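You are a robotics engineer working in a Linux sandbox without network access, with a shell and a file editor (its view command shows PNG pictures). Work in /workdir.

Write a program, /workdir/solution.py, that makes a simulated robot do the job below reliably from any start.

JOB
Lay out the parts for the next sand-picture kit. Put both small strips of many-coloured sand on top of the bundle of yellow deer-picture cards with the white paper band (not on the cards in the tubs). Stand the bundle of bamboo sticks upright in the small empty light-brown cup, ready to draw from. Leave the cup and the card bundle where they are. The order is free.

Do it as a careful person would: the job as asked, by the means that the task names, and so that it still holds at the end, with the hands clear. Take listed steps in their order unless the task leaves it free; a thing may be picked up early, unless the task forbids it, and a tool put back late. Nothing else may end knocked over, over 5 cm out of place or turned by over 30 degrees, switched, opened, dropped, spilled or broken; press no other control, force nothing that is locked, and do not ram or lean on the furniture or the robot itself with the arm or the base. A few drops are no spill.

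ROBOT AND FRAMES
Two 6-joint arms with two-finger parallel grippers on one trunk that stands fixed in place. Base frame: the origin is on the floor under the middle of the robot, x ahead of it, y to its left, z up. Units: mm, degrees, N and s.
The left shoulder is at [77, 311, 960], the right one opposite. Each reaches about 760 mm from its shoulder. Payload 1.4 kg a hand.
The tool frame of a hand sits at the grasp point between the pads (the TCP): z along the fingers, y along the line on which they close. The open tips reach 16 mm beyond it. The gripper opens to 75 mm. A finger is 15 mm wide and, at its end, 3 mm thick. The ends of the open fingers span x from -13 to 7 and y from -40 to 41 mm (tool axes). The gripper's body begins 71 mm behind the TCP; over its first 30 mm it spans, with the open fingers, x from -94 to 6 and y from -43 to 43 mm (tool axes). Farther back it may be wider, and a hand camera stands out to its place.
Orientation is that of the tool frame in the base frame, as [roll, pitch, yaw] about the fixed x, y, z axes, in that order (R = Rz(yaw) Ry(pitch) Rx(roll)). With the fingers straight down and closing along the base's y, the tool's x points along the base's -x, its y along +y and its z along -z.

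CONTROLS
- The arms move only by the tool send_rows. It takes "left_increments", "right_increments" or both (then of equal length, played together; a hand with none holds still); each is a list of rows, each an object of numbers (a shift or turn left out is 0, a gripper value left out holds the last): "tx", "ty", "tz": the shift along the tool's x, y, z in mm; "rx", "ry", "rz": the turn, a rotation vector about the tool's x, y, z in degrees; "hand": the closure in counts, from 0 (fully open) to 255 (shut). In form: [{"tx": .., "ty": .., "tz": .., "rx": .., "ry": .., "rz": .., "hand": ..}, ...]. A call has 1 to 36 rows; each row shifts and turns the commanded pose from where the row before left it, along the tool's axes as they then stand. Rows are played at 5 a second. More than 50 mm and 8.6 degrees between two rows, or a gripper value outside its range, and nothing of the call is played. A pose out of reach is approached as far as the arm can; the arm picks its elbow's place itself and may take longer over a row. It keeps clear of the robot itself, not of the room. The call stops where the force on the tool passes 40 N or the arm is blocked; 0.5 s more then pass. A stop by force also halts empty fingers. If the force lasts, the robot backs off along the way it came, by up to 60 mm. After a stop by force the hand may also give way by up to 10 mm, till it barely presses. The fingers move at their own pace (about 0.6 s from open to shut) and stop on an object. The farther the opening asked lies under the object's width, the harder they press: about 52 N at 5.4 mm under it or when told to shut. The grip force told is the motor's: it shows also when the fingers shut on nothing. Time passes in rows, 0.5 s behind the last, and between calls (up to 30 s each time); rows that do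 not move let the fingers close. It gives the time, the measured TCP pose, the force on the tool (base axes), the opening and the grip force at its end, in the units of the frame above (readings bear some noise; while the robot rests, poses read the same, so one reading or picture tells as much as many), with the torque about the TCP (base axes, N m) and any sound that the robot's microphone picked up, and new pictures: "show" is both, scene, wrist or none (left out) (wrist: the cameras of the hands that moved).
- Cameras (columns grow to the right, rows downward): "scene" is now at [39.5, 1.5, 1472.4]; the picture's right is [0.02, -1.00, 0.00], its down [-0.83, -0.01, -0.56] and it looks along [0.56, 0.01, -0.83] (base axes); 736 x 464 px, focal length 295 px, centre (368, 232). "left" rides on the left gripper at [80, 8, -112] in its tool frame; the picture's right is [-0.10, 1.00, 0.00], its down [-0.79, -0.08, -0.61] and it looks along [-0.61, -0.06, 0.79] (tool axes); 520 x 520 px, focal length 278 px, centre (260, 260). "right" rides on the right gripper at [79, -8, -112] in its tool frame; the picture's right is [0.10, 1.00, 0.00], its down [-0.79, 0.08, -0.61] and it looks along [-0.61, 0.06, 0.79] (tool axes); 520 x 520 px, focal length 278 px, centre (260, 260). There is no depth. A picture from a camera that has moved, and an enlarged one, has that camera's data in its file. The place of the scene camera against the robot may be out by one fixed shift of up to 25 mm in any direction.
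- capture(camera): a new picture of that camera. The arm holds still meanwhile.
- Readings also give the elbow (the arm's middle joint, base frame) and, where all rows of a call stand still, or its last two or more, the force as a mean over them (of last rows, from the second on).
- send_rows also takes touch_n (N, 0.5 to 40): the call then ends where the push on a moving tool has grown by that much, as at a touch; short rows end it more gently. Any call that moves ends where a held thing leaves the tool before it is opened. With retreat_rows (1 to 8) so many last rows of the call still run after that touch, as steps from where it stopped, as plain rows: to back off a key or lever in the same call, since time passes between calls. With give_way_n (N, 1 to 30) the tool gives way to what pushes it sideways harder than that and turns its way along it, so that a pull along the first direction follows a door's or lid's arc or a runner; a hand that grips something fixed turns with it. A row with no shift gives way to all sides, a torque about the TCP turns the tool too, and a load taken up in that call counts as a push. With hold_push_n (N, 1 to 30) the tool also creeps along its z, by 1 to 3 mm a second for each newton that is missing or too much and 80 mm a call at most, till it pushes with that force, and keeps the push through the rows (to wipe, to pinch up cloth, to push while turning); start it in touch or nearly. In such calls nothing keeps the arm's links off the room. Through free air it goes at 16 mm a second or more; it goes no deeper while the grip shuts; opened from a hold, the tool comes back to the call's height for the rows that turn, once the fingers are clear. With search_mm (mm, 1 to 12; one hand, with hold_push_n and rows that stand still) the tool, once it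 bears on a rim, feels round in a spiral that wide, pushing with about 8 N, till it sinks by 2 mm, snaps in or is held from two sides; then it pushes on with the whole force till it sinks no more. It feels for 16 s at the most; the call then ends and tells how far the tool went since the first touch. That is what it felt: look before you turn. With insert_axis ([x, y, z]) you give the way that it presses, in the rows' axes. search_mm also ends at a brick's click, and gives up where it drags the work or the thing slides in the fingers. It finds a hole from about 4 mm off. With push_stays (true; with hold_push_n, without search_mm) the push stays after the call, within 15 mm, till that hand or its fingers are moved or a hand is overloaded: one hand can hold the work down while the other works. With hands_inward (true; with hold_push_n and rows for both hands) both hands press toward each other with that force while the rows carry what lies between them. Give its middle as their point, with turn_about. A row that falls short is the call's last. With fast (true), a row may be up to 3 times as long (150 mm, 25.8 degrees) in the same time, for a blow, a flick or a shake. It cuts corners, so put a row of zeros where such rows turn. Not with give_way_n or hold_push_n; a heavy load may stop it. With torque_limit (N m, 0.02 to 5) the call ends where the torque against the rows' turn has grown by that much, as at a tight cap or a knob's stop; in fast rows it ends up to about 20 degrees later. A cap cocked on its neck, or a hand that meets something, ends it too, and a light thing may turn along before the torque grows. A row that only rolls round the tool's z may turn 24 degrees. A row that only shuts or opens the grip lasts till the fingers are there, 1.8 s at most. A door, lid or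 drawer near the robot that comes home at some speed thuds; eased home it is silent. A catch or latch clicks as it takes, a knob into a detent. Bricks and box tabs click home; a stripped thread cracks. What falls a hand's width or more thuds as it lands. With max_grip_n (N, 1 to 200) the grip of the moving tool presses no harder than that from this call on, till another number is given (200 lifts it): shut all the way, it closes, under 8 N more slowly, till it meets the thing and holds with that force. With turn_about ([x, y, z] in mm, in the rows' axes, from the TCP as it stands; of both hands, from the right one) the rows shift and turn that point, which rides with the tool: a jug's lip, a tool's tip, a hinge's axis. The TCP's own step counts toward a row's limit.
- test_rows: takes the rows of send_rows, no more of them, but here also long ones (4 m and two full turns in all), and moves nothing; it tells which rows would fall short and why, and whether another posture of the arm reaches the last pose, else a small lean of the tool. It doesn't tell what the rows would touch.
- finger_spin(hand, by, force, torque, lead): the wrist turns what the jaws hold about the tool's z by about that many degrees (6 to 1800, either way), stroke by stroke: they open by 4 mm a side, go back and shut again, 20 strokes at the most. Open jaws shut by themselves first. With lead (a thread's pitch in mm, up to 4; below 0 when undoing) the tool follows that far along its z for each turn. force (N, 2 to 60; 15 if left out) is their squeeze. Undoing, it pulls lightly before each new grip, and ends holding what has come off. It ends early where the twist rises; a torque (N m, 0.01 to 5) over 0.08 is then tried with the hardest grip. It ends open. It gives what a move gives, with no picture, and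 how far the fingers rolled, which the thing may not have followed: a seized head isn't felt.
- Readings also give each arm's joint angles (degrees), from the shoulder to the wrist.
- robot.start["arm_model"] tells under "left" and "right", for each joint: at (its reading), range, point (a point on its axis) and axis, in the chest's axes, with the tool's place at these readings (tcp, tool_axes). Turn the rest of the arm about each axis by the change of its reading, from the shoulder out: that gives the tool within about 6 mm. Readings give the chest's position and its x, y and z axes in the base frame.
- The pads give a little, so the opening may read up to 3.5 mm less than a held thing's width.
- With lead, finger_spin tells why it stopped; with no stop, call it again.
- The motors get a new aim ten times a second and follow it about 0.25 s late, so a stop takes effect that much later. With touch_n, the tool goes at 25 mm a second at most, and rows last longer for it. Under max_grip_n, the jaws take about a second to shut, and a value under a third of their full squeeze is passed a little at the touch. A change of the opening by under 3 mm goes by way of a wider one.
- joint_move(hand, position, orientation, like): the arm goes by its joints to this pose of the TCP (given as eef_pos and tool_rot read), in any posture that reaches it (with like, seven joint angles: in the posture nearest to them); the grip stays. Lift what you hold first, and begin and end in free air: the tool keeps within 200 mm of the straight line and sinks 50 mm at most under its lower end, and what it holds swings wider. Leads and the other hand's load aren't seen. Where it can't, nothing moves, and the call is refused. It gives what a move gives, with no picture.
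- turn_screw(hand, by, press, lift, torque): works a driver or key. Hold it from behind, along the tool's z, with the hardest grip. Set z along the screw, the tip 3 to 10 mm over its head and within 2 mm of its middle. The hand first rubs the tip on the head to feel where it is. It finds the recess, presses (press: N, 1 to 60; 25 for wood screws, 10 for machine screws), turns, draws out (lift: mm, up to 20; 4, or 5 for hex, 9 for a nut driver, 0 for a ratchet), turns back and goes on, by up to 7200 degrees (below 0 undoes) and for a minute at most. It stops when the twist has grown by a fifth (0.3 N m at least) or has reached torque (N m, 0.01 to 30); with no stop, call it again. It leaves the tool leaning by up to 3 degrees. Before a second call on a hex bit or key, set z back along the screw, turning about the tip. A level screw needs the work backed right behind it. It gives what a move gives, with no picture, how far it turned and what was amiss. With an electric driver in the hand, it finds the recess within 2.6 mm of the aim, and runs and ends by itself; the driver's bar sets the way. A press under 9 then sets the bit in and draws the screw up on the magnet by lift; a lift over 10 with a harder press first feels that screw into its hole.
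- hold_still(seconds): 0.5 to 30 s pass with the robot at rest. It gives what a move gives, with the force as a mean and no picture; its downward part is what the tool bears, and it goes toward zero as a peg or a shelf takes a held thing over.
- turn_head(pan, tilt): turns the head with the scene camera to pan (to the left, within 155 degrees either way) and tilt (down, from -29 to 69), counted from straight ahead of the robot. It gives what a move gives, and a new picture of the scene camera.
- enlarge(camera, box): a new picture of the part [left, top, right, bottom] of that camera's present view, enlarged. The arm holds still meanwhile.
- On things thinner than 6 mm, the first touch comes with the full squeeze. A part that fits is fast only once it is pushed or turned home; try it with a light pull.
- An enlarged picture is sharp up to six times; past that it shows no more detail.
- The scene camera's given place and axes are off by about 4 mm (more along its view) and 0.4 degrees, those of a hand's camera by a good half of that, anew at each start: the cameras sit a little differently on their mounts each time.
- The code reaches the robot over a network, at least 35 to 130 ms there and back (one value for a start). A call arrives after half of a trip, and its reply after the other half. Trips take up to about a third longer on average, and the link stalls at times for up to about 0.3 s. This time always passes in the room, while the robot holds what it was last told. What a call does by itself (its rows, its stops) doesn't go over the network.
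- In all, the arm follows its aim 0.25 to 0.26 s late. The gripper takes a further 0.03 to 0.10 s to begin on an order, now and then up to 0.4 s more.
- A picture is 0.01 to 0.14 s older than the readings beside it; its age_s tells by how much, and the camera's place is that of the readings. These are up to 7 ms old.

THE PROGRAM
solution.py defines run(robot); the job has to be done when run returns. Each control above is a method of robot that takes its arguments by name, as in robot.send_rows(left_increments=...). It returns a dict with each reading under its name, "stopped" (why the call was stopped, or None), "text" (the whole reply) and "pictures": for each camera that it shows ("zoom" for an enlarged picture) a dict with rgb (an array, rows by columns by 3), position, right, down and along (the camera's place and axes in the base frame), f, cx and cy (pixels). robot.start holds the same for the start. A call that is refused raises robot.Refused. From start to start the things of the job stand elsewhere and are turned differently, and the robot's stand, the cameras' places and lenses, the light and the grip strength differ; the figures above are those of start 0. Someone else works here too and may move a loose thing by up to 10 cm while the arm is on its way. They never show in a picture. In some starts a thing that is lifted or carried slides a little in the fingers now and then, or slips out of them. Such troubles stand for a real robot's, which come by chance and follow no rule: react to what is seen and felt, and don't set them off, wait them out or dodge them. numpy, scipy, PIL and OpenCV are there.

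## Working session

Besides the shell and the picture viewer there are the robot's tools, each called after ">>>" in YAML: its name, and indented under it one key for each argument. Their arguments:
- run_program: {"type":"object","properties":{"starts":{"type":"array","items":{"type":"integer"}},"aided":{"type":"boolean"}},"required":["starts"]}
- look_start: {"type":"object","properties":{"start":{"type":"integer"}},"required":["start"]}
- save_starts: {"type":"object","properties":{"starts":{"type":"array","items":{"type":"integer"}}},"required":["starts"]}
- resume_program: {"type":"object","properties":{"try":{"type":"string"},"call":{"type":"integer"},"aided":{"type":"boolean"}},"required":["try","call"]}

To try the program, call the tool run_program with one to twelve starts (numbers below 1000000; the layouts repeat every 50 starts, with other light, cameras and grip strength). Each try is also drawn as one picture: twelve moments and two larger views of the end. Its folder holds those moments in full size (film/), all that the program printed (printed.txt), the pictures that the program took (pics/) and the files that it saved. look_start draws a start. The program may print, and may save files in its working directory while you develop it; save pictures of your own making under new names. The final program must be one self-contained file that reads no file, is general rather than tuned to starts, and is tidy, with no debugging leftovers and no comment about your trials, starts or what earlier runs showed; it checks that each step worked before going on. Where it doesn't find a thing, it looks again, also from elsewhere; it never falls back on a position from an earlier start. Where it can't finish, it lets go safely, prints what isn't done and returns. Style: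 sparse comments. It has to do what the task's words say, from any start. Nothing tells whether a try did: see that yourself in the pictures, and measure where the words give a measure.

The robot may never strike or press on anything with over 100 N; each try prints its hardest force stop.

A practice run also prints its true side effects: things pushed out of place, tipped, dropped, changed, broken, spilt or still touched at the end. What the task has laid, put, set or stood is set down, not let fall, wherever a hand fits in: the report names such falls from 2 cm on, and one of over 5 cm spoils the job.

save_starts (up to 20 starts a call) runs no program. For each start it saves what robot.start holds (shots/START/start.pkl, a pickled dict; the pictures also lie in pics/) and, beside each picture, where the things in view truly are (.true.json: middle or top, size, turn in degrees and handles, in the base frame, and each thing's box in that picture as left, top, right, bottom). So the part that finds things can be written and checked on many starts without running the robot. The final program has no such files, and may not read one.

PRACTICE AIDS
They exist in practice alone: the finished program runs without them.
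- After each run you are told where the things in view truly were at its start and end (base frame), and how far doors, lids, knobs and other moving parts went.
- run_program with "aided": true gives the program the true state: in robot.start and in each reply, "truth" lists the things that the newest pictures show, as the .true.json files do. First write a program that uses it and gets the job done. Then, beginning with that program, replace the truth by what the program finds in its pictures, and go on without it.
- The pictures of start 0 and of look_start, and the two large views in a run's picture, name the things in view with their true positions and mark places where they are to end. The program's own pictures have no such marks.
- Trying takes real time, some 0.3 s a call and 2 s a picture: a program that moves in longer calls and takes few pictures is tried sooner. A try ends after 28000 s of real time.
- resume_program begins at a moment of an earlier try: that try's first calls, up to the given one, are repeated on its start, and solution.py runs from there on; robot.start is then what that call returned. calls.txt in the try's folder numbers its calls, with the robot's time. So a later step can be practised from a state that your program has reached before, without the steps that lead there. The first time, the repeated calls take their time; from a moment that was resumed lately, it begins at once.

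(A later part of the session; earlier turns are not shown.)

View /workdir/v/a.png

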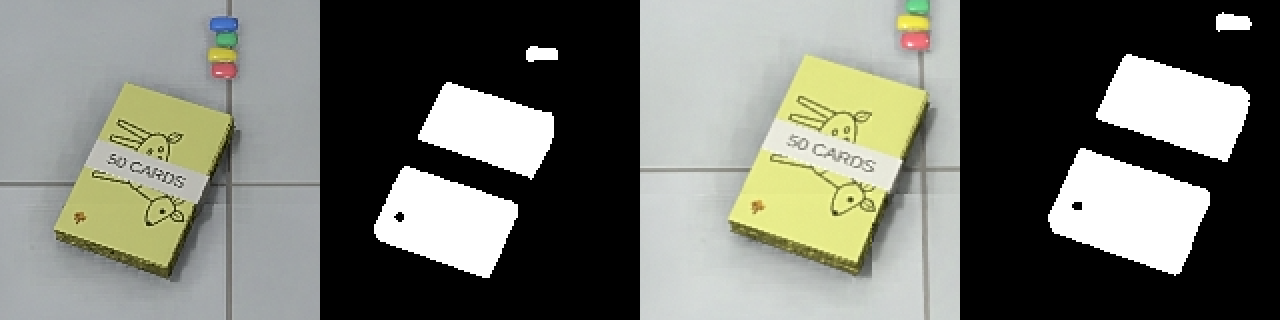

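```bash
cd /workdir; ls; wc -l src/*.py; cat src/a_head.py src/b_see.py
```

```text
base.py
brief.py
build.py
data.py
dv.py
e1.py
e2.py
e3.py
e4.py
e5.py
e6.py
e7.py
e8.py
kin.py
lib.py
mm.py
mont.py
nudge.py
ov.py
pics
plot.py
probe_body.py
rows53.py
runs
shots
solution.py
solution_v3_final.py
solution_v4_final.py
src
src_v1
src_v2
src_v3
src_v4
start0
sub.py
summ.py
t1.py
t10.py
t11.py
t12.py
t13.py
t14.py
t15.py
t16.py
t17.py
t18.py
t19.py
t2.py
t20.py
t21.py
t22.py
t23.py
t24.py
t25.py
t26.py
t27.py
t28.py
t29.py
t3.py
t30.py
t31.py
t32.py
t33.py
t34.py
t35.py
t36.py
t37.py
t38.py
t39.py
t4.py
t40.py
t41.py
t42.py
t43.py
t44.py
t45.py
t46.py
t47.py
t48.py
t49.py
t5.py
t6.py
t7.py
t8.py
t9.py
tbl.py
v
vis0.py
   85 src/a_head.py
  541 src/b_see.py
  439 src/c_arm.py
  242 src/d_plan.py
  254 src/e_job.py
   21 src/i_drop.py
   23 src/i_lying.py
    3 src/i_rake.py
   36 src/i_reach.py
   84 src/z_dev.py
 1728 total
"""Lay out a sand-picture kit: both sand strips onto the card bundle, the stick bundle into the cup.

All places are kept in a frame tied to the counter's tile joints. Every hand picture is aligned
to these joints, which tells where the hand truly is. Units: mm and degrees.
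"""
import copy
from contextlib import suppress
from dataclasses import dataclass, replace
from functools import cached_property
from itertools import product

import cv2
import numpy as np
from scipy.optimize import least_squares
from scipy.spatial import cKDTree
from scipy.spatial.transform import Rotation

TABLE = 760.0
TILE = np.array([238.3, 228.6])
UP = np.array([0.0, 0.0, 1.0])
CARDS = np.array([117.0, 76.0, 20.0])
STRIP = np.array([54.0, 23.0, 6.0])
POD_PITCH, POD_HUES = 13.1, ((354, 16), (132, 24), (218, 18))
# Round things as (height, radius) pairs.
CUP = ((0.0, 19.0), (48.0, 22.3))
STICKS = ((4.0, 10.3), (42.0, 13.3), (54.0, 13.9))
LYING_STICKS = ((1.0, 11.2), (50.0, 14.0), (60.0, 14.0))
CUP_HEIGHT, CUP_FLOOR, STICKS_HEIGHT, STICKS_WIDTH = 48.0, 4.0, 64.0, 30.0
NAMES = {"cards": "card bundle", "strip": "sand strip", "cup": "cup", "sticks": "stick bundle"}

SHOULDER = {"left": np.array([60.0, 300.0, 960.0]), "right": np.array([60.0, -300.0, 960.0])}
UPPER_ARM, FOREARM, ELBOW_BEND, WRIST = 264.0, 252.25, 13.76, 74.0
TOOL = np.array([44.0, 0.0, 166.3])
TIP, FINGER_LENGTH = 16.0, 62.0
OPEN, RELEASE = 75.0, 11.0
REACH = 790.0
JOINT_RANGE = np.array([[-140, 140], [-80, 112], [24, 170], [-84, 84], [-82, 82], [-112, 112]])
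# How far each joint trails its command through friction, and the travel over which that builds up.
FRICTION = np.array([0.24, 0.85, 0.48, 0.35, 0.35, 0.37])
FRICTION_TRAVEL = np.array([0.25, 0.2, 0.5, 0.5, 0.35, 0.37])
SAG = np.array([0.0, 0.12, 0.0, 0.1, 0.0, 0.0])
PLATE = np.array([[-164.0, -434.0, 790.0], [164.0, 434.0, 856.0]])


def rot(axis, deg):
    c, s = np.cos(np.radians(deg)), np.sin(np.radians(deg))
    i, j = (axis + 1) % 3, (axis + 2) % 3
    R = np.eye(3)
    R[i, i] = R[j, j] = c
    R[j, i], R[i, j] = s, -s
    return R


def turn(vector):
    return cv2.Rodrigues(np.radians(np.asarray(vector, float)))[0]


def turn_between(R0, R1):
    return Rotation.from_matrix(R1 @ R0.T).as_rotvec(degrees=True)


def angle_between(R0, R1):
    return np.linalg.norm(turn_between(R0, R1))


def level(heading):
    return np.array([np.cos(np.radians(heading)), np.sin(np.radians(heading)), 0.0])


def heading_of(v):
    return np.degrees(np.arctan2(v[1], v[0]))


def wrap(value, period=360.0):
    return (value + period / 2) % period - period / 2


def grid(xs, ys, zs):
    return np.stack(np.meshgrid(xs, ys, zs), -1).reshape(-1, 3).astype(float)


def apart(a, b):
    return float(np.hypot(a[0] - b[0], a[1] - b[1]))


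class View:
    """A picture with its camera's pose and its colour masks."""

    def __init__(self, picture):
        self.rgb, self.f = picture["rgb"], picture["f"]
        self.centre = np.array([picture["cx"], picture["cy"]], float)
        self.position = np.array(picture["position"], float)
        self.axes = np.stack([picture["right"], picture["down"], picture["along"]], 1)
        self.cover = False
        self.hsv = self.colours()
        self.joints = self.find_joints()

    def moved(self, R, t):
        view = copy.copy(self)
        view.position, view.axes = R @ self.position + t, R @ self.axes
        return view

    def rays(self, uv):
        xy = (np.asarray(uv, float) - self.centre) / self.f
        return xy @ self.axes[:, :2].T + self.axes[:, 2]

    def on_plane(self, uv, z):
        d = self.rays(uv)
        return self.position + d * ((z - self.position[2]) / np.minimum(d[..., 2:], -0.02))

    def project(self, p):
        d = (np.asarray(p, float) - self.position) @ self.axes
        return self.centre + self.f * d[..., :2] / np.maximum(d[..., 2:], 5.0)

    def pixels(self, points):
        """Row and column indices of the points, or of the picture's nearest border."""
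        return tuple(self.project(points).astype(int).clip(0, np.array(self.rgb.shape[1::-1]) - 1).T[::-1])

    def pixel_size(self, p):
        return max((p - self.position) @ self.axes[:, 2], 5.0) / self.f

    def colours(self):
        """Hue, saturation and brightness, with the white tiles as the reference."""
        image = cv2.GaussianBlur(self.rgb.astype(np.float32), (0, 0), 0.8)
        sample = image[::4, ::4].reshape(-1, 3)
        top, low = sample.max(1), sample.min(1)
        pale = sample[(low > 85) & (top < 252) & (top - low < 0.18 * top)]
        white = np.median(pale / pale.mean(1, keepdims=True), 0) * np.median(pale) if len(pale) > 50 else 180.0
        balanced = np.minimum(image / white, 255 / np.max(white))
        return cv2.split(cv2.cvtColor(balanced.astype(np.float32), cv2.COLOR_RGB2HSV))

    def colour(self, hue, spread, low, high=1.0, bright=0.2):
        h, s, v = self.hsv
        return (abs(wrap(h - hue)) < spread) & (s > low) & (s <= high) & (v > bright)

    @cached_property
    def hidden(self):
        """Where dark parts of the robot block the view."""
        _, s, v = self.hsv
        return morph(((v < 0.47) & (s < 0.22)) | (v < 0.12), cv2.MORPH_OPEN, 3) | self.cover

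    @property
    def visible(self):
        return np.pad(~self.hidden[1:-1, 1:-1], 1)

    def silhouette(self, points):
        mask, points = np.zeros(self.rgb.shape[:2], np.uint8), points[(points - self.position) @ self.axes[:, 2] > 8]
        if len(points):
            cv2.fillConvexPoly(mask, cv2.convexHull(np.rint(self.project(points) - 0.5).astype(np.int32)), 1)
        return mask > 0

    def find_joints(self):
        """Sub-pixel points on thin dark lines between pale areas, and the lines' directions."""
        grey = cv2.GaussianBlur(np.log(self.rgb.astype(np.float32).mean(2) + 8), (0, 0), 1.5)
        gx, gy, gxx, gyy, gxy = (cv2.Sobel(grey, -1, i, j, scale=0.125 * (i + j))
                                 for i, j in ((1, 0), (0, 1), (2, 0), (0, 2), (1, 1)))
        across = 0.5 * np.arctan2(2 * gxy, gxx - gyy)
        curve = (gxx + gyy) / 2 + np.hypot((gxx - gyy) / 2, gxy)
        nx, ny = np.cos(across), np.sin(across)
        shift = -(gx * nx + gy * ny) / np.maximum(curve, 1e-6)
        ridge = (curve > 0.004) & (abs(shift * nx) <= 0.55) & (abs(shift * ny) <= 0.55)
        v, u = np.nonzero(np.pad(ridge[7:-7, 7:-7], 7))
        normal = np.stack([nx[v, u], ny[v, u]], 1)
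        uv = np.stack([u, v], 1) + normal * shift[v, u, None] + 0.5
        _, sat, val = self.hsv
        a, b = (tuple((uv + side * 5.5 * normal).astype(int).T[::-1]) for side in (1, -1))
        pale = (np.maximum(sat[a], sat[b]) < 0.14) & (val[a] > 0.48) & (abs(val[a] - val[b]) < 0.12 * val[a])
        return uv[pale], normal[pale] @ [[0, 1], [-1, 0]]


def morph(mask, operation, radius):
    size = 2 * int(round(radius)) + 1
    kernel = cv2.getStructuringElement(cv2.MORPH_ELLIPSE, (size, size))
    return cv2.morphologyEx(mask.astype(np.uint8), operation, kernel) > 0


def joints_on_table(view, within):
    uv, along = view.joints
    p = view.on_plane(uv, TABLE)
    d = view.on_plane(uv + along, TABLE) - p
    near = np.linalg.norm(p[:, :2] - view.position[:2], axis=1) < within
    return uv[near], p[near], np.degrees(np.arctan2(d[near, 1], d[near, 0]))


def robust_fit(residuals, x, mean, information, scales, noise=1.0):
    """Gauss-Newton with a prior and outlier weights that tighten; gives x and its information."""
    for scale in scales:
        for _ in range(3):
            r = residuals(x)
            J = np.stack([(residuals(x + step) - r) / 1e-3 for step in np.eye(len(x)) * 1e-3], 1)
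            w = (abs(J).max(1) < 500) / (1 + (r / scale) ** 2) ** 2 / (noise * scale) ** 2
            H = J.T @ (J * w[:, None]) + information
            x = x - np.linalg.solve(H, J.T @ (w * r) + information @ (x - mean))
    return x, H


class Tiles:
    """The lattice of tile joints as the scene camera sees it, and that camera's tilt and height."""

    def __init__(self, view):
        uv, p, direction = joints_on_table(view, 1000)
        angle = np.degrees(np.angle(np.exp(4j * np.radians(direction)).sum())) / 4
        for _ in range(3):
            off = wrap(direction - angle, 90)
            angle += np.median(off[abs(off) < 6])
        uv, p, direction = (a[abs(off) < 6] for a in (uv, p, direction))
        _, self.angle, self.phase, scale = max(
            self.vote(view, p, direction, a, s) for a in (angle, angle + 90) for s in np.arange(0.95, 1.05, 0.005))
        family = self.family(direction)

        def residuals(x):
            self.angle, self.phase = x[0], x[1:3]
            R = turn([x[3], x[4], 0])
            self.correction = R, view.position - R @ view.position + x[5] * UP
            return self.misfit(view.moved(*self.correction), uv, family)

        x = np.array([self.angle, *self.phase, 0, 0, (scale - 1) * (view.position[2] - TABLE)])
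        x, _ = robust_fit(residuals, x, x, np.diag(np.array([2, 20, 20, 0.4, 0.4, 10]) ** -2.0), (3, 1.5, 0.7), 5)
        good = abs(residuals(x)) < 1.2
        corrected, self.known = view.moved(*self.correction), []
        for k in (0, 1):
            points = corrected.on_plane(uv[good & (family == k)], TABLE)[:, :2]
            dense = cKDTree(points).query_ball_point(points, 25, return_length=True) >= 12
            self.known.append(cKDTree(np.vstack([points[dense], self.washed_out(corrected, k)])))

    def washed_out(self, view, family):
        """Points along the joints where the picture is too bright to show them."""
        steps = [np.arange(-1100, 1100, 5.0)] * 2
        steps[family] = self.phase[family] + TILE[family] * np.arange(-5, 6)
        points = grid(*steps, [TABLE]) @ rot(2, self.angle).T
        glare = np.pad(cv2.medianBlur(view.rgb.min(2), 9)[1:-1, 1:-1] > 247, 1)
        return points[glare[view.pixels(points)] & (points[:, 0] > PLATE[1, 0] + 30), :2]

    @staticmethod
    def vote(view, p, direction, angle, scale):
        coordinates = (view.position + (p - view.position) * scale) @ rot(2, angle)
        family = (abs(wrap(direction - angle, 180)) < 45).astype(int)
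        total, phase = 0, []
        for k in (0, 1):
            counts = np.histogram(coordinates[family == k, k] % TILE[k], 120, (0, TILE[k]))[0]
            counts = sum(np.roll(counts, i) * (3 - abs(i)) for i in range(-2, 3))
            total += counts.max()
            phase.append((counts.argmax() + 0.5) * TILE[k] / 120)
        return total, angle, tuple(phase), scale

    def family(self, direction):
        return (abs(wrap(direction - self.angle, 180)) < 45).astype(int)

    def misfit(self, view, uv, family):
        """Pixel distances of points from the nearest joint of their family."""
        normal = rot(2, self.angle).T[family]
        d = view.on_plane(uv, TABLE) - view.position
        off = wrap(((d + view.position) * normal).sum(1) - np.asarray(self.phase)[family], TILE[family])
        return off * view.f / np.linalg.norm(d, axis=1) * -d[:, 2] / np.hypot(d[:, 2], (d * normal).sum(1))

    def align(self, view_at, mean, covariance):
        """The parameters with which view_at(parameters) fits the joints best, or None."""
        information, results = np.linalg.inv(covariance), []
        for scales in ((25, 12, 6, 3), (8, 4, 2)):
            x = mean
            for gate, steps in ((60, scales), (15, (2, 1))):
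                uv, p, direction = joints_on_table(view_at(x), 700)
                family = self.family(direction)
                distance = np.choose(family, [tree.query(p[:, :2])[0] for tree in self.known])
                keep = (distance < gate) & (abs(wrap(direction - self.angle, 90)) < gate / 4 + 2)
                uv, family = uv[keep], family[keep]
                if len(uv) < 60:
                    break
                x, H = robust_fit(lambda y: self.misfit(view_at(y), uv, family), x, mean, information, steps, 4)
            else:
                good = abs(self.misfit(view_at(x), uv, family)) < 1.5
                surprise = (x - mean) @ information @ (x - mean)
                if good.sum() > 100 and surprise < 60:
                    results.append((good.sum() - surprise, x, np.linalg.inv(H)))
        return max(results, key=lambda r: r[0])[1:] if results else None


@dataclass(eq=False)
class Thing:
    """A thing's foot point and axes; round things have their axis as z."""
    kind: str
    foot: np.ndarray
    axes: np.ndarray
    score: float = 1.0
    seen: float = 1.0

    @property
    def heading(self):
        return heading_of(self.axes[:, 0])

    @property
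    def upright(self):
        return self.axes[2, 2] > 0.8

    @property
    def shape(self):
        return SHAPES["lying" if self.kind == "sticks" and not self.upright else self.kind]

    @property
    def middle(self):
        return self.foot + self.axes[:, 2] * self.shape[:, 2].max() / 2

    @property
    def points(self):
        return self.foot + self.shape @ self.axes.T

    def grown(self, factor):
        return self.middle + (self.points - self.middle) * factor

    def local(self, p):
        return (p - self.foot) @ self.axes


def box_shape(size):
    return np.array([[x, y, z] for x in (-0.5, 0.5) for y in (-0.5, 0.5) for z in (0, 1)]) * size


def round_shape(profile):
    return np.array([level(a) * r + z * UP for z, r in profile for a in range(0, 360, 15)])


SHAPES = {"cards": box_shape(CARDS), "strip": box_shape(STRIP), "cup": round_shape(CUP),
          "sticks": round_shape(STICKS), "lying": round_shape(LYING_STICKS)}


def standing(kind, x):
    return Thing(kind, np.array([x[0], x[1], TABLE]), rot(2, x[2] if len(x) > 2 else 0))


def lying_sticks(x):
    axes = rot(2, x[2]) @ rot(1, 88)
    return Thing("sticks", np.array([x[0], x[1], TABLE + 14]) - axes[:, 2] * LYING_STICKS[-1][0] / 2, axes)


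def in_reach(p, reach=REACH):
    return p[0] > 0 and min(apart(p, s) for s in SHOULDER.values()) < reach


class Patch:
    """A coloured patch of a view, to be matched with a thing's silhouette."""

    def __init__(self, view, mask, hidden):
        self.view, self.mask = view, mask
        self.hidden = morph(hidden, cv2.MORPH_DILATE, 3)
        self.hidden[:2] = self.hidden[-2:] = self.hidden[:, :2] = self.hidden[:, -2:] = True
        contours = cv2.findContours(mask.astype(np.uint8), cv2.RETR_EXTERNAL, cv2.CHAIN_APPROX_NONE)[0]
        edge = np.vstack(contours)[:, 0] if contours else np.zeros((0, 2), int)
        edge = edge[~self.hidden[edge[:, 1], edge[:, 0]]]
        self.edge = edge[::len(edge) // 250 + 1] + 0.5

    def hull(self, thing):
        uv = self.view.project(thing.points)
        return uv[cv2.convexHull(uv.astype(np.float32), returnPoints=False)[:, 0]]

    def misfit(self, thing):
        """How far each edge point lies outside the silhouette, in mm."""
        hull = self.hull(thing)
        normal = (np.roll(hull, -1, 0) - hull) @ [[0, -1], [1, 0]]
        normal /= np.linalg.norm(normal, axis=1, keepdims=True) + 1e-9
        outside = (self.edge @ normal.T - (hull * normal).sum(1)).max(1) + 0.5
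        return outside * self.view.pixel_size(thing.middle)

    def rate(self, thing):
        """The thing with its overlap score and the share of it that is in view."""
        model, free = self.view.silhouette(thing.points), ~self.hidden
        area = cv2.contourArea(self.hull(thing).astype(np.float32))
        score = (model & self.mask & free).sum() / max(((model | self.mask) & free).sum(), 1)
        return replace(thing, score=score, seen=(model & free).sum() / max(area, 1))

    def fit(self, make, starts):
        found = []
        for x in starts if len(self.edge) > 15 else ():
            for scale in (4, 1):
                x = least_squares(lambda y: self.misfit(make(y)), x, loss="cauchy", f_scale=scale, max_nfev=25).x
            found.append(self.rate(make(x)))
        return found


def blobs(view, mask, z, smallest, largest):
    """Connected parts of a mask whose area at height z is within bounds: (place, label), and the labels."""
    count, labels, stats, centres = cv2.connectedComponentsWithStats(mask.astype(np.uint8))
    parts = []
    for i in range(1, count):
        p = view.on_plane(centres[i] + 0.5, z)
        if stats[i, 4] >= 5 and smallest < stats[i, 4] * view.pixel_size(p) ** 2 < largest and in_reach(p):
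            parts.append((p, i))
    return parts, labels


def filled(mask):
    contours = cv2.findContours(mask.astype(np.uint8), cv2.RETR_EXTERNAL, cv2.CHAIN_APPROX_SIMPLE)[0]
    return cv2.drawContours(np.zeros(mask.shape, np.uint8), contours, -1, 1, -1) > 0


def hull_of(mask):
    v, u = np.nonzero(mask)
    return cv2.convexHull(np.stack([u, v], 1).astype(np.int32))[:, 0]


def convex(mask):
    return cv2.fillConvexPoly(np.zeros(mask.shape, np.uint8), hull_of(mask), 1) > 0


def stands_free(view, thing):
    """Whether mostly bare counter, or the cards, show around the thing."""
    radius = 85 if thing.kind == "cards" else 50
    ring = view.pixels([[*thing.middle[:2], TABLE] + radius * level(a) for a in range(0, 360, 10)])
    visible = view.visible[ring] & ~view.silhouette(thing.grown(1.3))[ring]
    bare = (view.hsv[1][ring] < 0.115) | (view.colour(59, 10, 0)[ring] & (thing.kind != "cards"))
    return visible.sum() > 5 and bare[visible].mean() > 0.65


def best(view, things, score, seen, known):
    """The likeliest of the things that fit well enough, with enough of them in view."""
    def moved(thing):
        return np.inf if known is None else apart(thing.foot, known.foot)

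    things = [t for t in things if t.score > score and t.seen > seen and in_reach(t.foot)]
    things.sort(key=lambda t: t.score + 0.1 * t.seen + 0.15 * (moved(t) < 120), reverse=True)
    return next((t for t in things if moved(t) < 20 or stands_free(view, t)), None)


def card_guesses(outline):
    """Poses that put the cards' corners on those of a possibly cut-off outline."""
    edges = np.roll(outline, -1, 0) - outline
    longest = edges[np.argsort(-np.linalg.norm(edges, axis=1))[:3]]
    for heading in {round(heading_of(e) / 5) * 5 % 90 + quarter for e in longest for quarter in (0, 90)}:
        axes = rot(2, heading)[:2, :2]
        low, high = (outline @ axes).min(0), (outline @ axes).max(0)
        options = [{a + s / 2, b - s / 2} if b - a < s - 10 else {(a + b) / 2} for a, b, s in zip(low, high, CARDS)]
        yield from ([*(axes @ middle), heading] for middle in product(*options))


def find_cards(view, known=None, cover=False):
    """The yellow bundle with a band across its middle; where a known pose fits as well as any, that one."""
    top = TABLE + CARDS[2]
    yellow = morph(view.colour(59, 13, 0.16, bright=0.12), cv2.MORPH_OPEN, 1).astype(np.uint8)
    for r, g, _ in pod_rows(view, top):
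        cv2.circle(yellow, tuple(map(int, (r + g) / 2)), int(0.5 * apart(r, g)) + 1, 0, -1)
    pods = morph(view.colour(59, 180, 0.25) & ~view.colour(59, 16, 0), cv2.MORPH_DILATE, 1)
    parts, labels = blobs(view, yellow, top, 15, 16000)
    found = []
    for seed, _ in blobs(view, yellow, top, 400, 16000)[0]:
        if any(apart(seed, t.foot) < 50 and t.score > 0.8 for t in found):
            continue
        mask = np.isin(labels, [i for p, i in parts if apart(p, seed) < 100])
        patch = Patch(view, convex(mask), view.hidden | cover)
        patch.edge = patch.edge[morph(mask, cv2.MORPH_DILATE, 1.5)[tuple(patch.edge.astype(int).T[::-1])]]
        guesses = card_guesses(view.on_plane(hull_of(mask) + 0.5, top)[:, :2])
        guesses = sorted(guesses, key=lambda x: -patch.rate(standing("cards", x)).score)[:4]
        if known is not None and apart(known.foot, seed) < 80:
            guesses.append([*known.foot[:2], known.heading])
        for cards in patch.fit(lambda x: standing("cards", x), guesses):
            band = view.pixels(cards.foot + grid((-6, 6), range(-32, 33, 4), [CARDS[2]]) @ cards.axes.T)
            in_view = ~(patch.hidden | pods)[band]
            if known and apart(known.foot, cards.foot) < 8 and abs(wrap(known.heading - cards.heading, 180)) < 8:
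                found.append(replace(cards, score=cards.score + 0.04))
            elif in_view.sum() < 8 or mask[band][in_view].mean() < 0.4:
                found.append(cards)
    return best(view, found, 0.84, 0.12, known)


def wood_mask(view, size):
    """The bamboo's strong orange-brown, with the gaps between single sticks closed."""
    mask = view.colour(24, 22, 0.44, bright=0.1)
    return filled(morph(morph(mask, cv2.MORPH_CLOSE, 1.2 / size), cv2.MORPH_OPEN, max(1.5 / size, 1)))


def near_size(view):
    return (view.position[2] - TABLE - 30) * 1.1 / view.f


def band_redness(view, sticks):
    """How far the hue dips where a lying bundle has its red band, near its top."""
    rings = [[[*level(a)[:2] * 14, z] for a in range(140, 221, 10)] for z in np.arange(40.0, 58.0)]
    hue = wrap(view.hsv[0][view.pixels(sticks.foot + np.array(rings) @ sticks.axes.T)]).mean(0)
    return np.median(hue) - hue.min()


def find_sticks(view, known=None):
    parts, labels = blobs(view, wood_mask(view, near_size(view)), TABLE + 30, 300, 4000)
    found = []
    for p, i in parts:
        patch = Patch(view, convex(labels == i), view.hidden)
        found += patch.fit(lambda x: standing("sticks", x), [p[:2]])
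        flat = view.on_plane(np.argwhere(patch.mask)[:, ::-1], TABLE + 14)[:, :2]
        heading = heading_of(np.linalg.eigh(np.cov(flat.T))[1][:, 1])
        if lying := patch.fit(lying_sticks, [[*flat.mean(0), heading], [*flat.mean(0), heading + 180]]):
            lying = max(lying, key=lambda t: t.score + band_redness(view, t) / 60)
            found.append(replace(lying, score=lying.score - 0.03))
    return best(view, found, 0.7, 0.5, known)


def find_cup(view, known=None, cover=False):
    size = near_size(view)
    wood = morph(wood_mask(view, size), cv2.MORPH_DILATE, 2.5 / size)
    brown = view.colour(27, 13, 0.115, 0.5, 0.3) & ~wood
    brown = filled(morph(morph(brown, cv2.MORPH_OPEN, max(0.8 / size, 1)), cv2.MORPH_CLOSE, 2 / size))
    parts, labels = blobs(view, brown, TABLE + 24, 120, 5000)
    foreign = morph(view.colour(27, 180, 0.2) & ~view.colour(27, 15, 0), cv2.MORPH_OPEN, 2)
    found = []
    for seed, _ in blobs(view, brown, TABLE + 24, 400, 5000)[0]:
        mask = np.isin(labels, [i for p, i in parts if apart(p, seed) < 45])
        found += Patch(view, mask, view.hidden | wood | foreign | cover).fit(lambda x: standing("cup", x), [seed[:2]])
    parts, labels = blobs(view, filled(brown | wood), TABLE + 24, 1200, 5000)
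    for seed, i in parts:
        full = Patch(view, labels == i, view.hidden | foreign | cover).fit(lambda x: standing("cup", x), [seed[:2]])
        found += [replace(cup, score=cup.score - 0.1) for cup in full]
    return best(view, found, 0.72, 0.5, known)


def on_cards(cards, p, margin=0.0):
    return cards is not None and bool(np.all(abs(cards.local(p)[..., :2]) < CARDS[:2] / 2 - margin))


def gap_between(a, b):
    """The gap between the outlines of two box-shaped things; negative if they overlap."""
    return max((np.maximum(corners.min(0), -corners.max(0)) - box.shape.max(0))[:2].max()
               for box, corners in ((a, a.local(b.points)), (b, b.local(a.points))))


def pod_rows(view, z):
    """Pixels of the red, green and blue pod of every strip that lies at about that height."""
    masks = (morph(view.colour(hue, spread, 0.25), cv2.MORPH_CLOSE, 3) for hue, spread in POD_HUES)
    red, green, blue = ([p for p, _ in blobs(view, mask, z, 14, 450)[0]] for mask in masks)
    rows = []
    for g in green:
        pairs = [(np.linalg.norm((r + 2 * b) / 3 - g) + abs(apart(r, b) - 3 * POD_PITCH) / 3, r, b)
                 for r in red if apart(r, g) < 40 for b in blue if apart(b, g) < 22]
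        error, r, b = min(pairs, key=lambda pair: pair[0], default=(np.inf, None, None))
        if error < 6:
            rows.append(view.project(np.array([r, g, b])))
    return rows


def strip_at(view, row, z, rise=(0, 0, 0)):
    """The strip over height z with its pods that much higher; the score is its length against the true one."""
    r, g, b = (view.on_plane(uv, z + 3.5 + more) for uv, more in zip(row, rise))
    middle = 0.43 * r + 0.21 * g + 0.36 * b
    return Thing("strip", np.array([*middle[:2], z]), rot(2, heading_of(b - r)), np.linalg.norm(b - r) / 3 / POD_PITCH)


def strip_by_cards(view, row, cards):
    """A strip near the cards may lie on them, lie beside them or lean on their edge."""
    top, flat = strip_at(view, row, TABLE + CARDS[2]), strip_at(view, row, TABLE)
    if on_cards(cards, top.points, -6):
        return top
    options = [(0, top)] * on_cards(cards, top.foot) + [(0, flat)] * int(gap_between(flat, cards) > -3)
    for rise, high_end in (((3, 14, 20), 1), ((20, 9, 3), -1)):
        ramp = strip_at(view, row, TABLE, rise)
        if on_cards(cards, ramp.foot + high_end * 24 * ramp.axes[:, 0], -4) and not on_cards(cards, ramp.foot, 3):
            options.append((0.03, ramp))
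    return min(options, key=lambda option: option[0] + abs(option[1].score - 1), default=(0, flat))[1]


def find_strips(view, cards):
    """Strips on the bare counter or at the card bundle; those in a finished kit are left out."""
    strips = []
    for row in pod_rows(view, TABLE + 12):
        strip = strip_at(view, row, TABLE)
        ring = strip.foot + np.array([level(a) * [36, 20, 0] for a in range(0, 360, 15)]) @ strip.axes.T
        if cards is not None and apart(cards.foot, strip.foot) < 120:
            strips.append(strip_by_cards(view, row, cards))
        elif view.colour(56, 16, 0.12)[view.pixels(ring)].mean() < 0.4:
            strips.append(strip)
    return strips


def lone_patches(view):
    """Places of yellow or brown patches on the bare counter, whatever they may be."""
    parts, _ = blobs(view, morph(view.colour(42, 30, 0.2), cv2.MORPH_CLOSE, 4), TABLE + 10, 40, 16000)
    return [p for p, _ in parts if stands_free(view, standing("cards", p[:2]))]


def coloured_share(view, points, cover, if_hidden):
    """How much of the outline of these points shows something other than the bare counter."""
    area = view.silhouette(points) & ~morph(view.hidden | cover, cv2.MORPH_DILATE, 3)
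    coloured = view.colour(42, 30, 0.115) | view.colour(0, 180, 0.3)
    return coloured[area].mean() if area.sum() > 150 else if_hidden


def base_shift(view):
    """Where the robot's base lies in the head camera's frame, judged by the corners of its dark plate."""
    grey = np.log(view.rgb.astype(np.float32).mean(2) + 8)
    steps = np.arange(-36, 36, 0.5)
    x, y, z = PLATE[1]

    def edge(points, outward):
        uv = view.project(points + steps[:, None, None] * outward).astype(np.float32) - 0.5
        profile = cv2.remap(grey, uv, None, cv2.INTER_LINEAR)
        change = np.percentile(abs(profile[6:] - profile[:-6]), 60, axis=1)
        first = np.argmax(change > 0.15)
        return [steps[3 + first + change[first:first + 6].argmax()] * outward] if first else []

    shift = sum(edge(grid([x], np.linspace(-400, 400, 81), [z]), level(0)), np.zeros(3))
    xs = x - np.arange(4, 20, 2)
    sides = [s for sign in (1, -1) for s in edge(shift + grid(xs, [sign * y], [z]), level(90 * sign))]
    return shift + (np.mean(sides, 0) if sides else 0)


def camera_shift(view, p, R):
    """How far the hand camera sits from its given place (tool axes), judged by the open fingertips."""
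    grey = cv2.GaussianBlur(view.rgb.astype(np.float32).mean(2), (0, 0), 0.7)
    xs, ys = np.arange(-8, 19, 0.1), np.arange(27.5, 50, 0.1)
    x, y = np.meshgrid(xs, ys, indexing="ij")
    tips = []
    for sign in (1, -1):
        uv = view.project(p + np.stack([x, sign * y, np.full(x.shape, TIP)], -1) @ R.T) - 0.5
        image = cv2.remap(grey, uv.astype(np.float32), None, cv2.INTER_LINEAR)
        dark, light = np.percentile(image, [5, 70])
        labels = cv2.connectedComponents((image < (dark + light) / 2).astype(np.uint8))[1]
        if light < 1.8 * dark or not labels[0].any():
            return None
        finger = labels == np.bincount(labels[0][labels[0] > 0]).argmax()
        end = np.nonzero(finger.sum(1) > 10)[0].max(initial=0)
        band = finger[max(end - 40, 0):end - 15]
        if not 50 < end < len(xs) - 5 or abs(band.sum(1).mean() - 50) > 8:
            return None
        tips.append([xs[end], sign * ys[np.nonzero(band)[1]].mean(), TIP])
    a, b = np.array(tips)
    if abs(a[0] - b[0]) > 1.3:
        return None
    camera = (view.position - p) @ R
    return np.array([5.7, 0, TIP]) - camera - ((a + b) / 2 - camera) * 80.9 / (a[1] - b[1])
```

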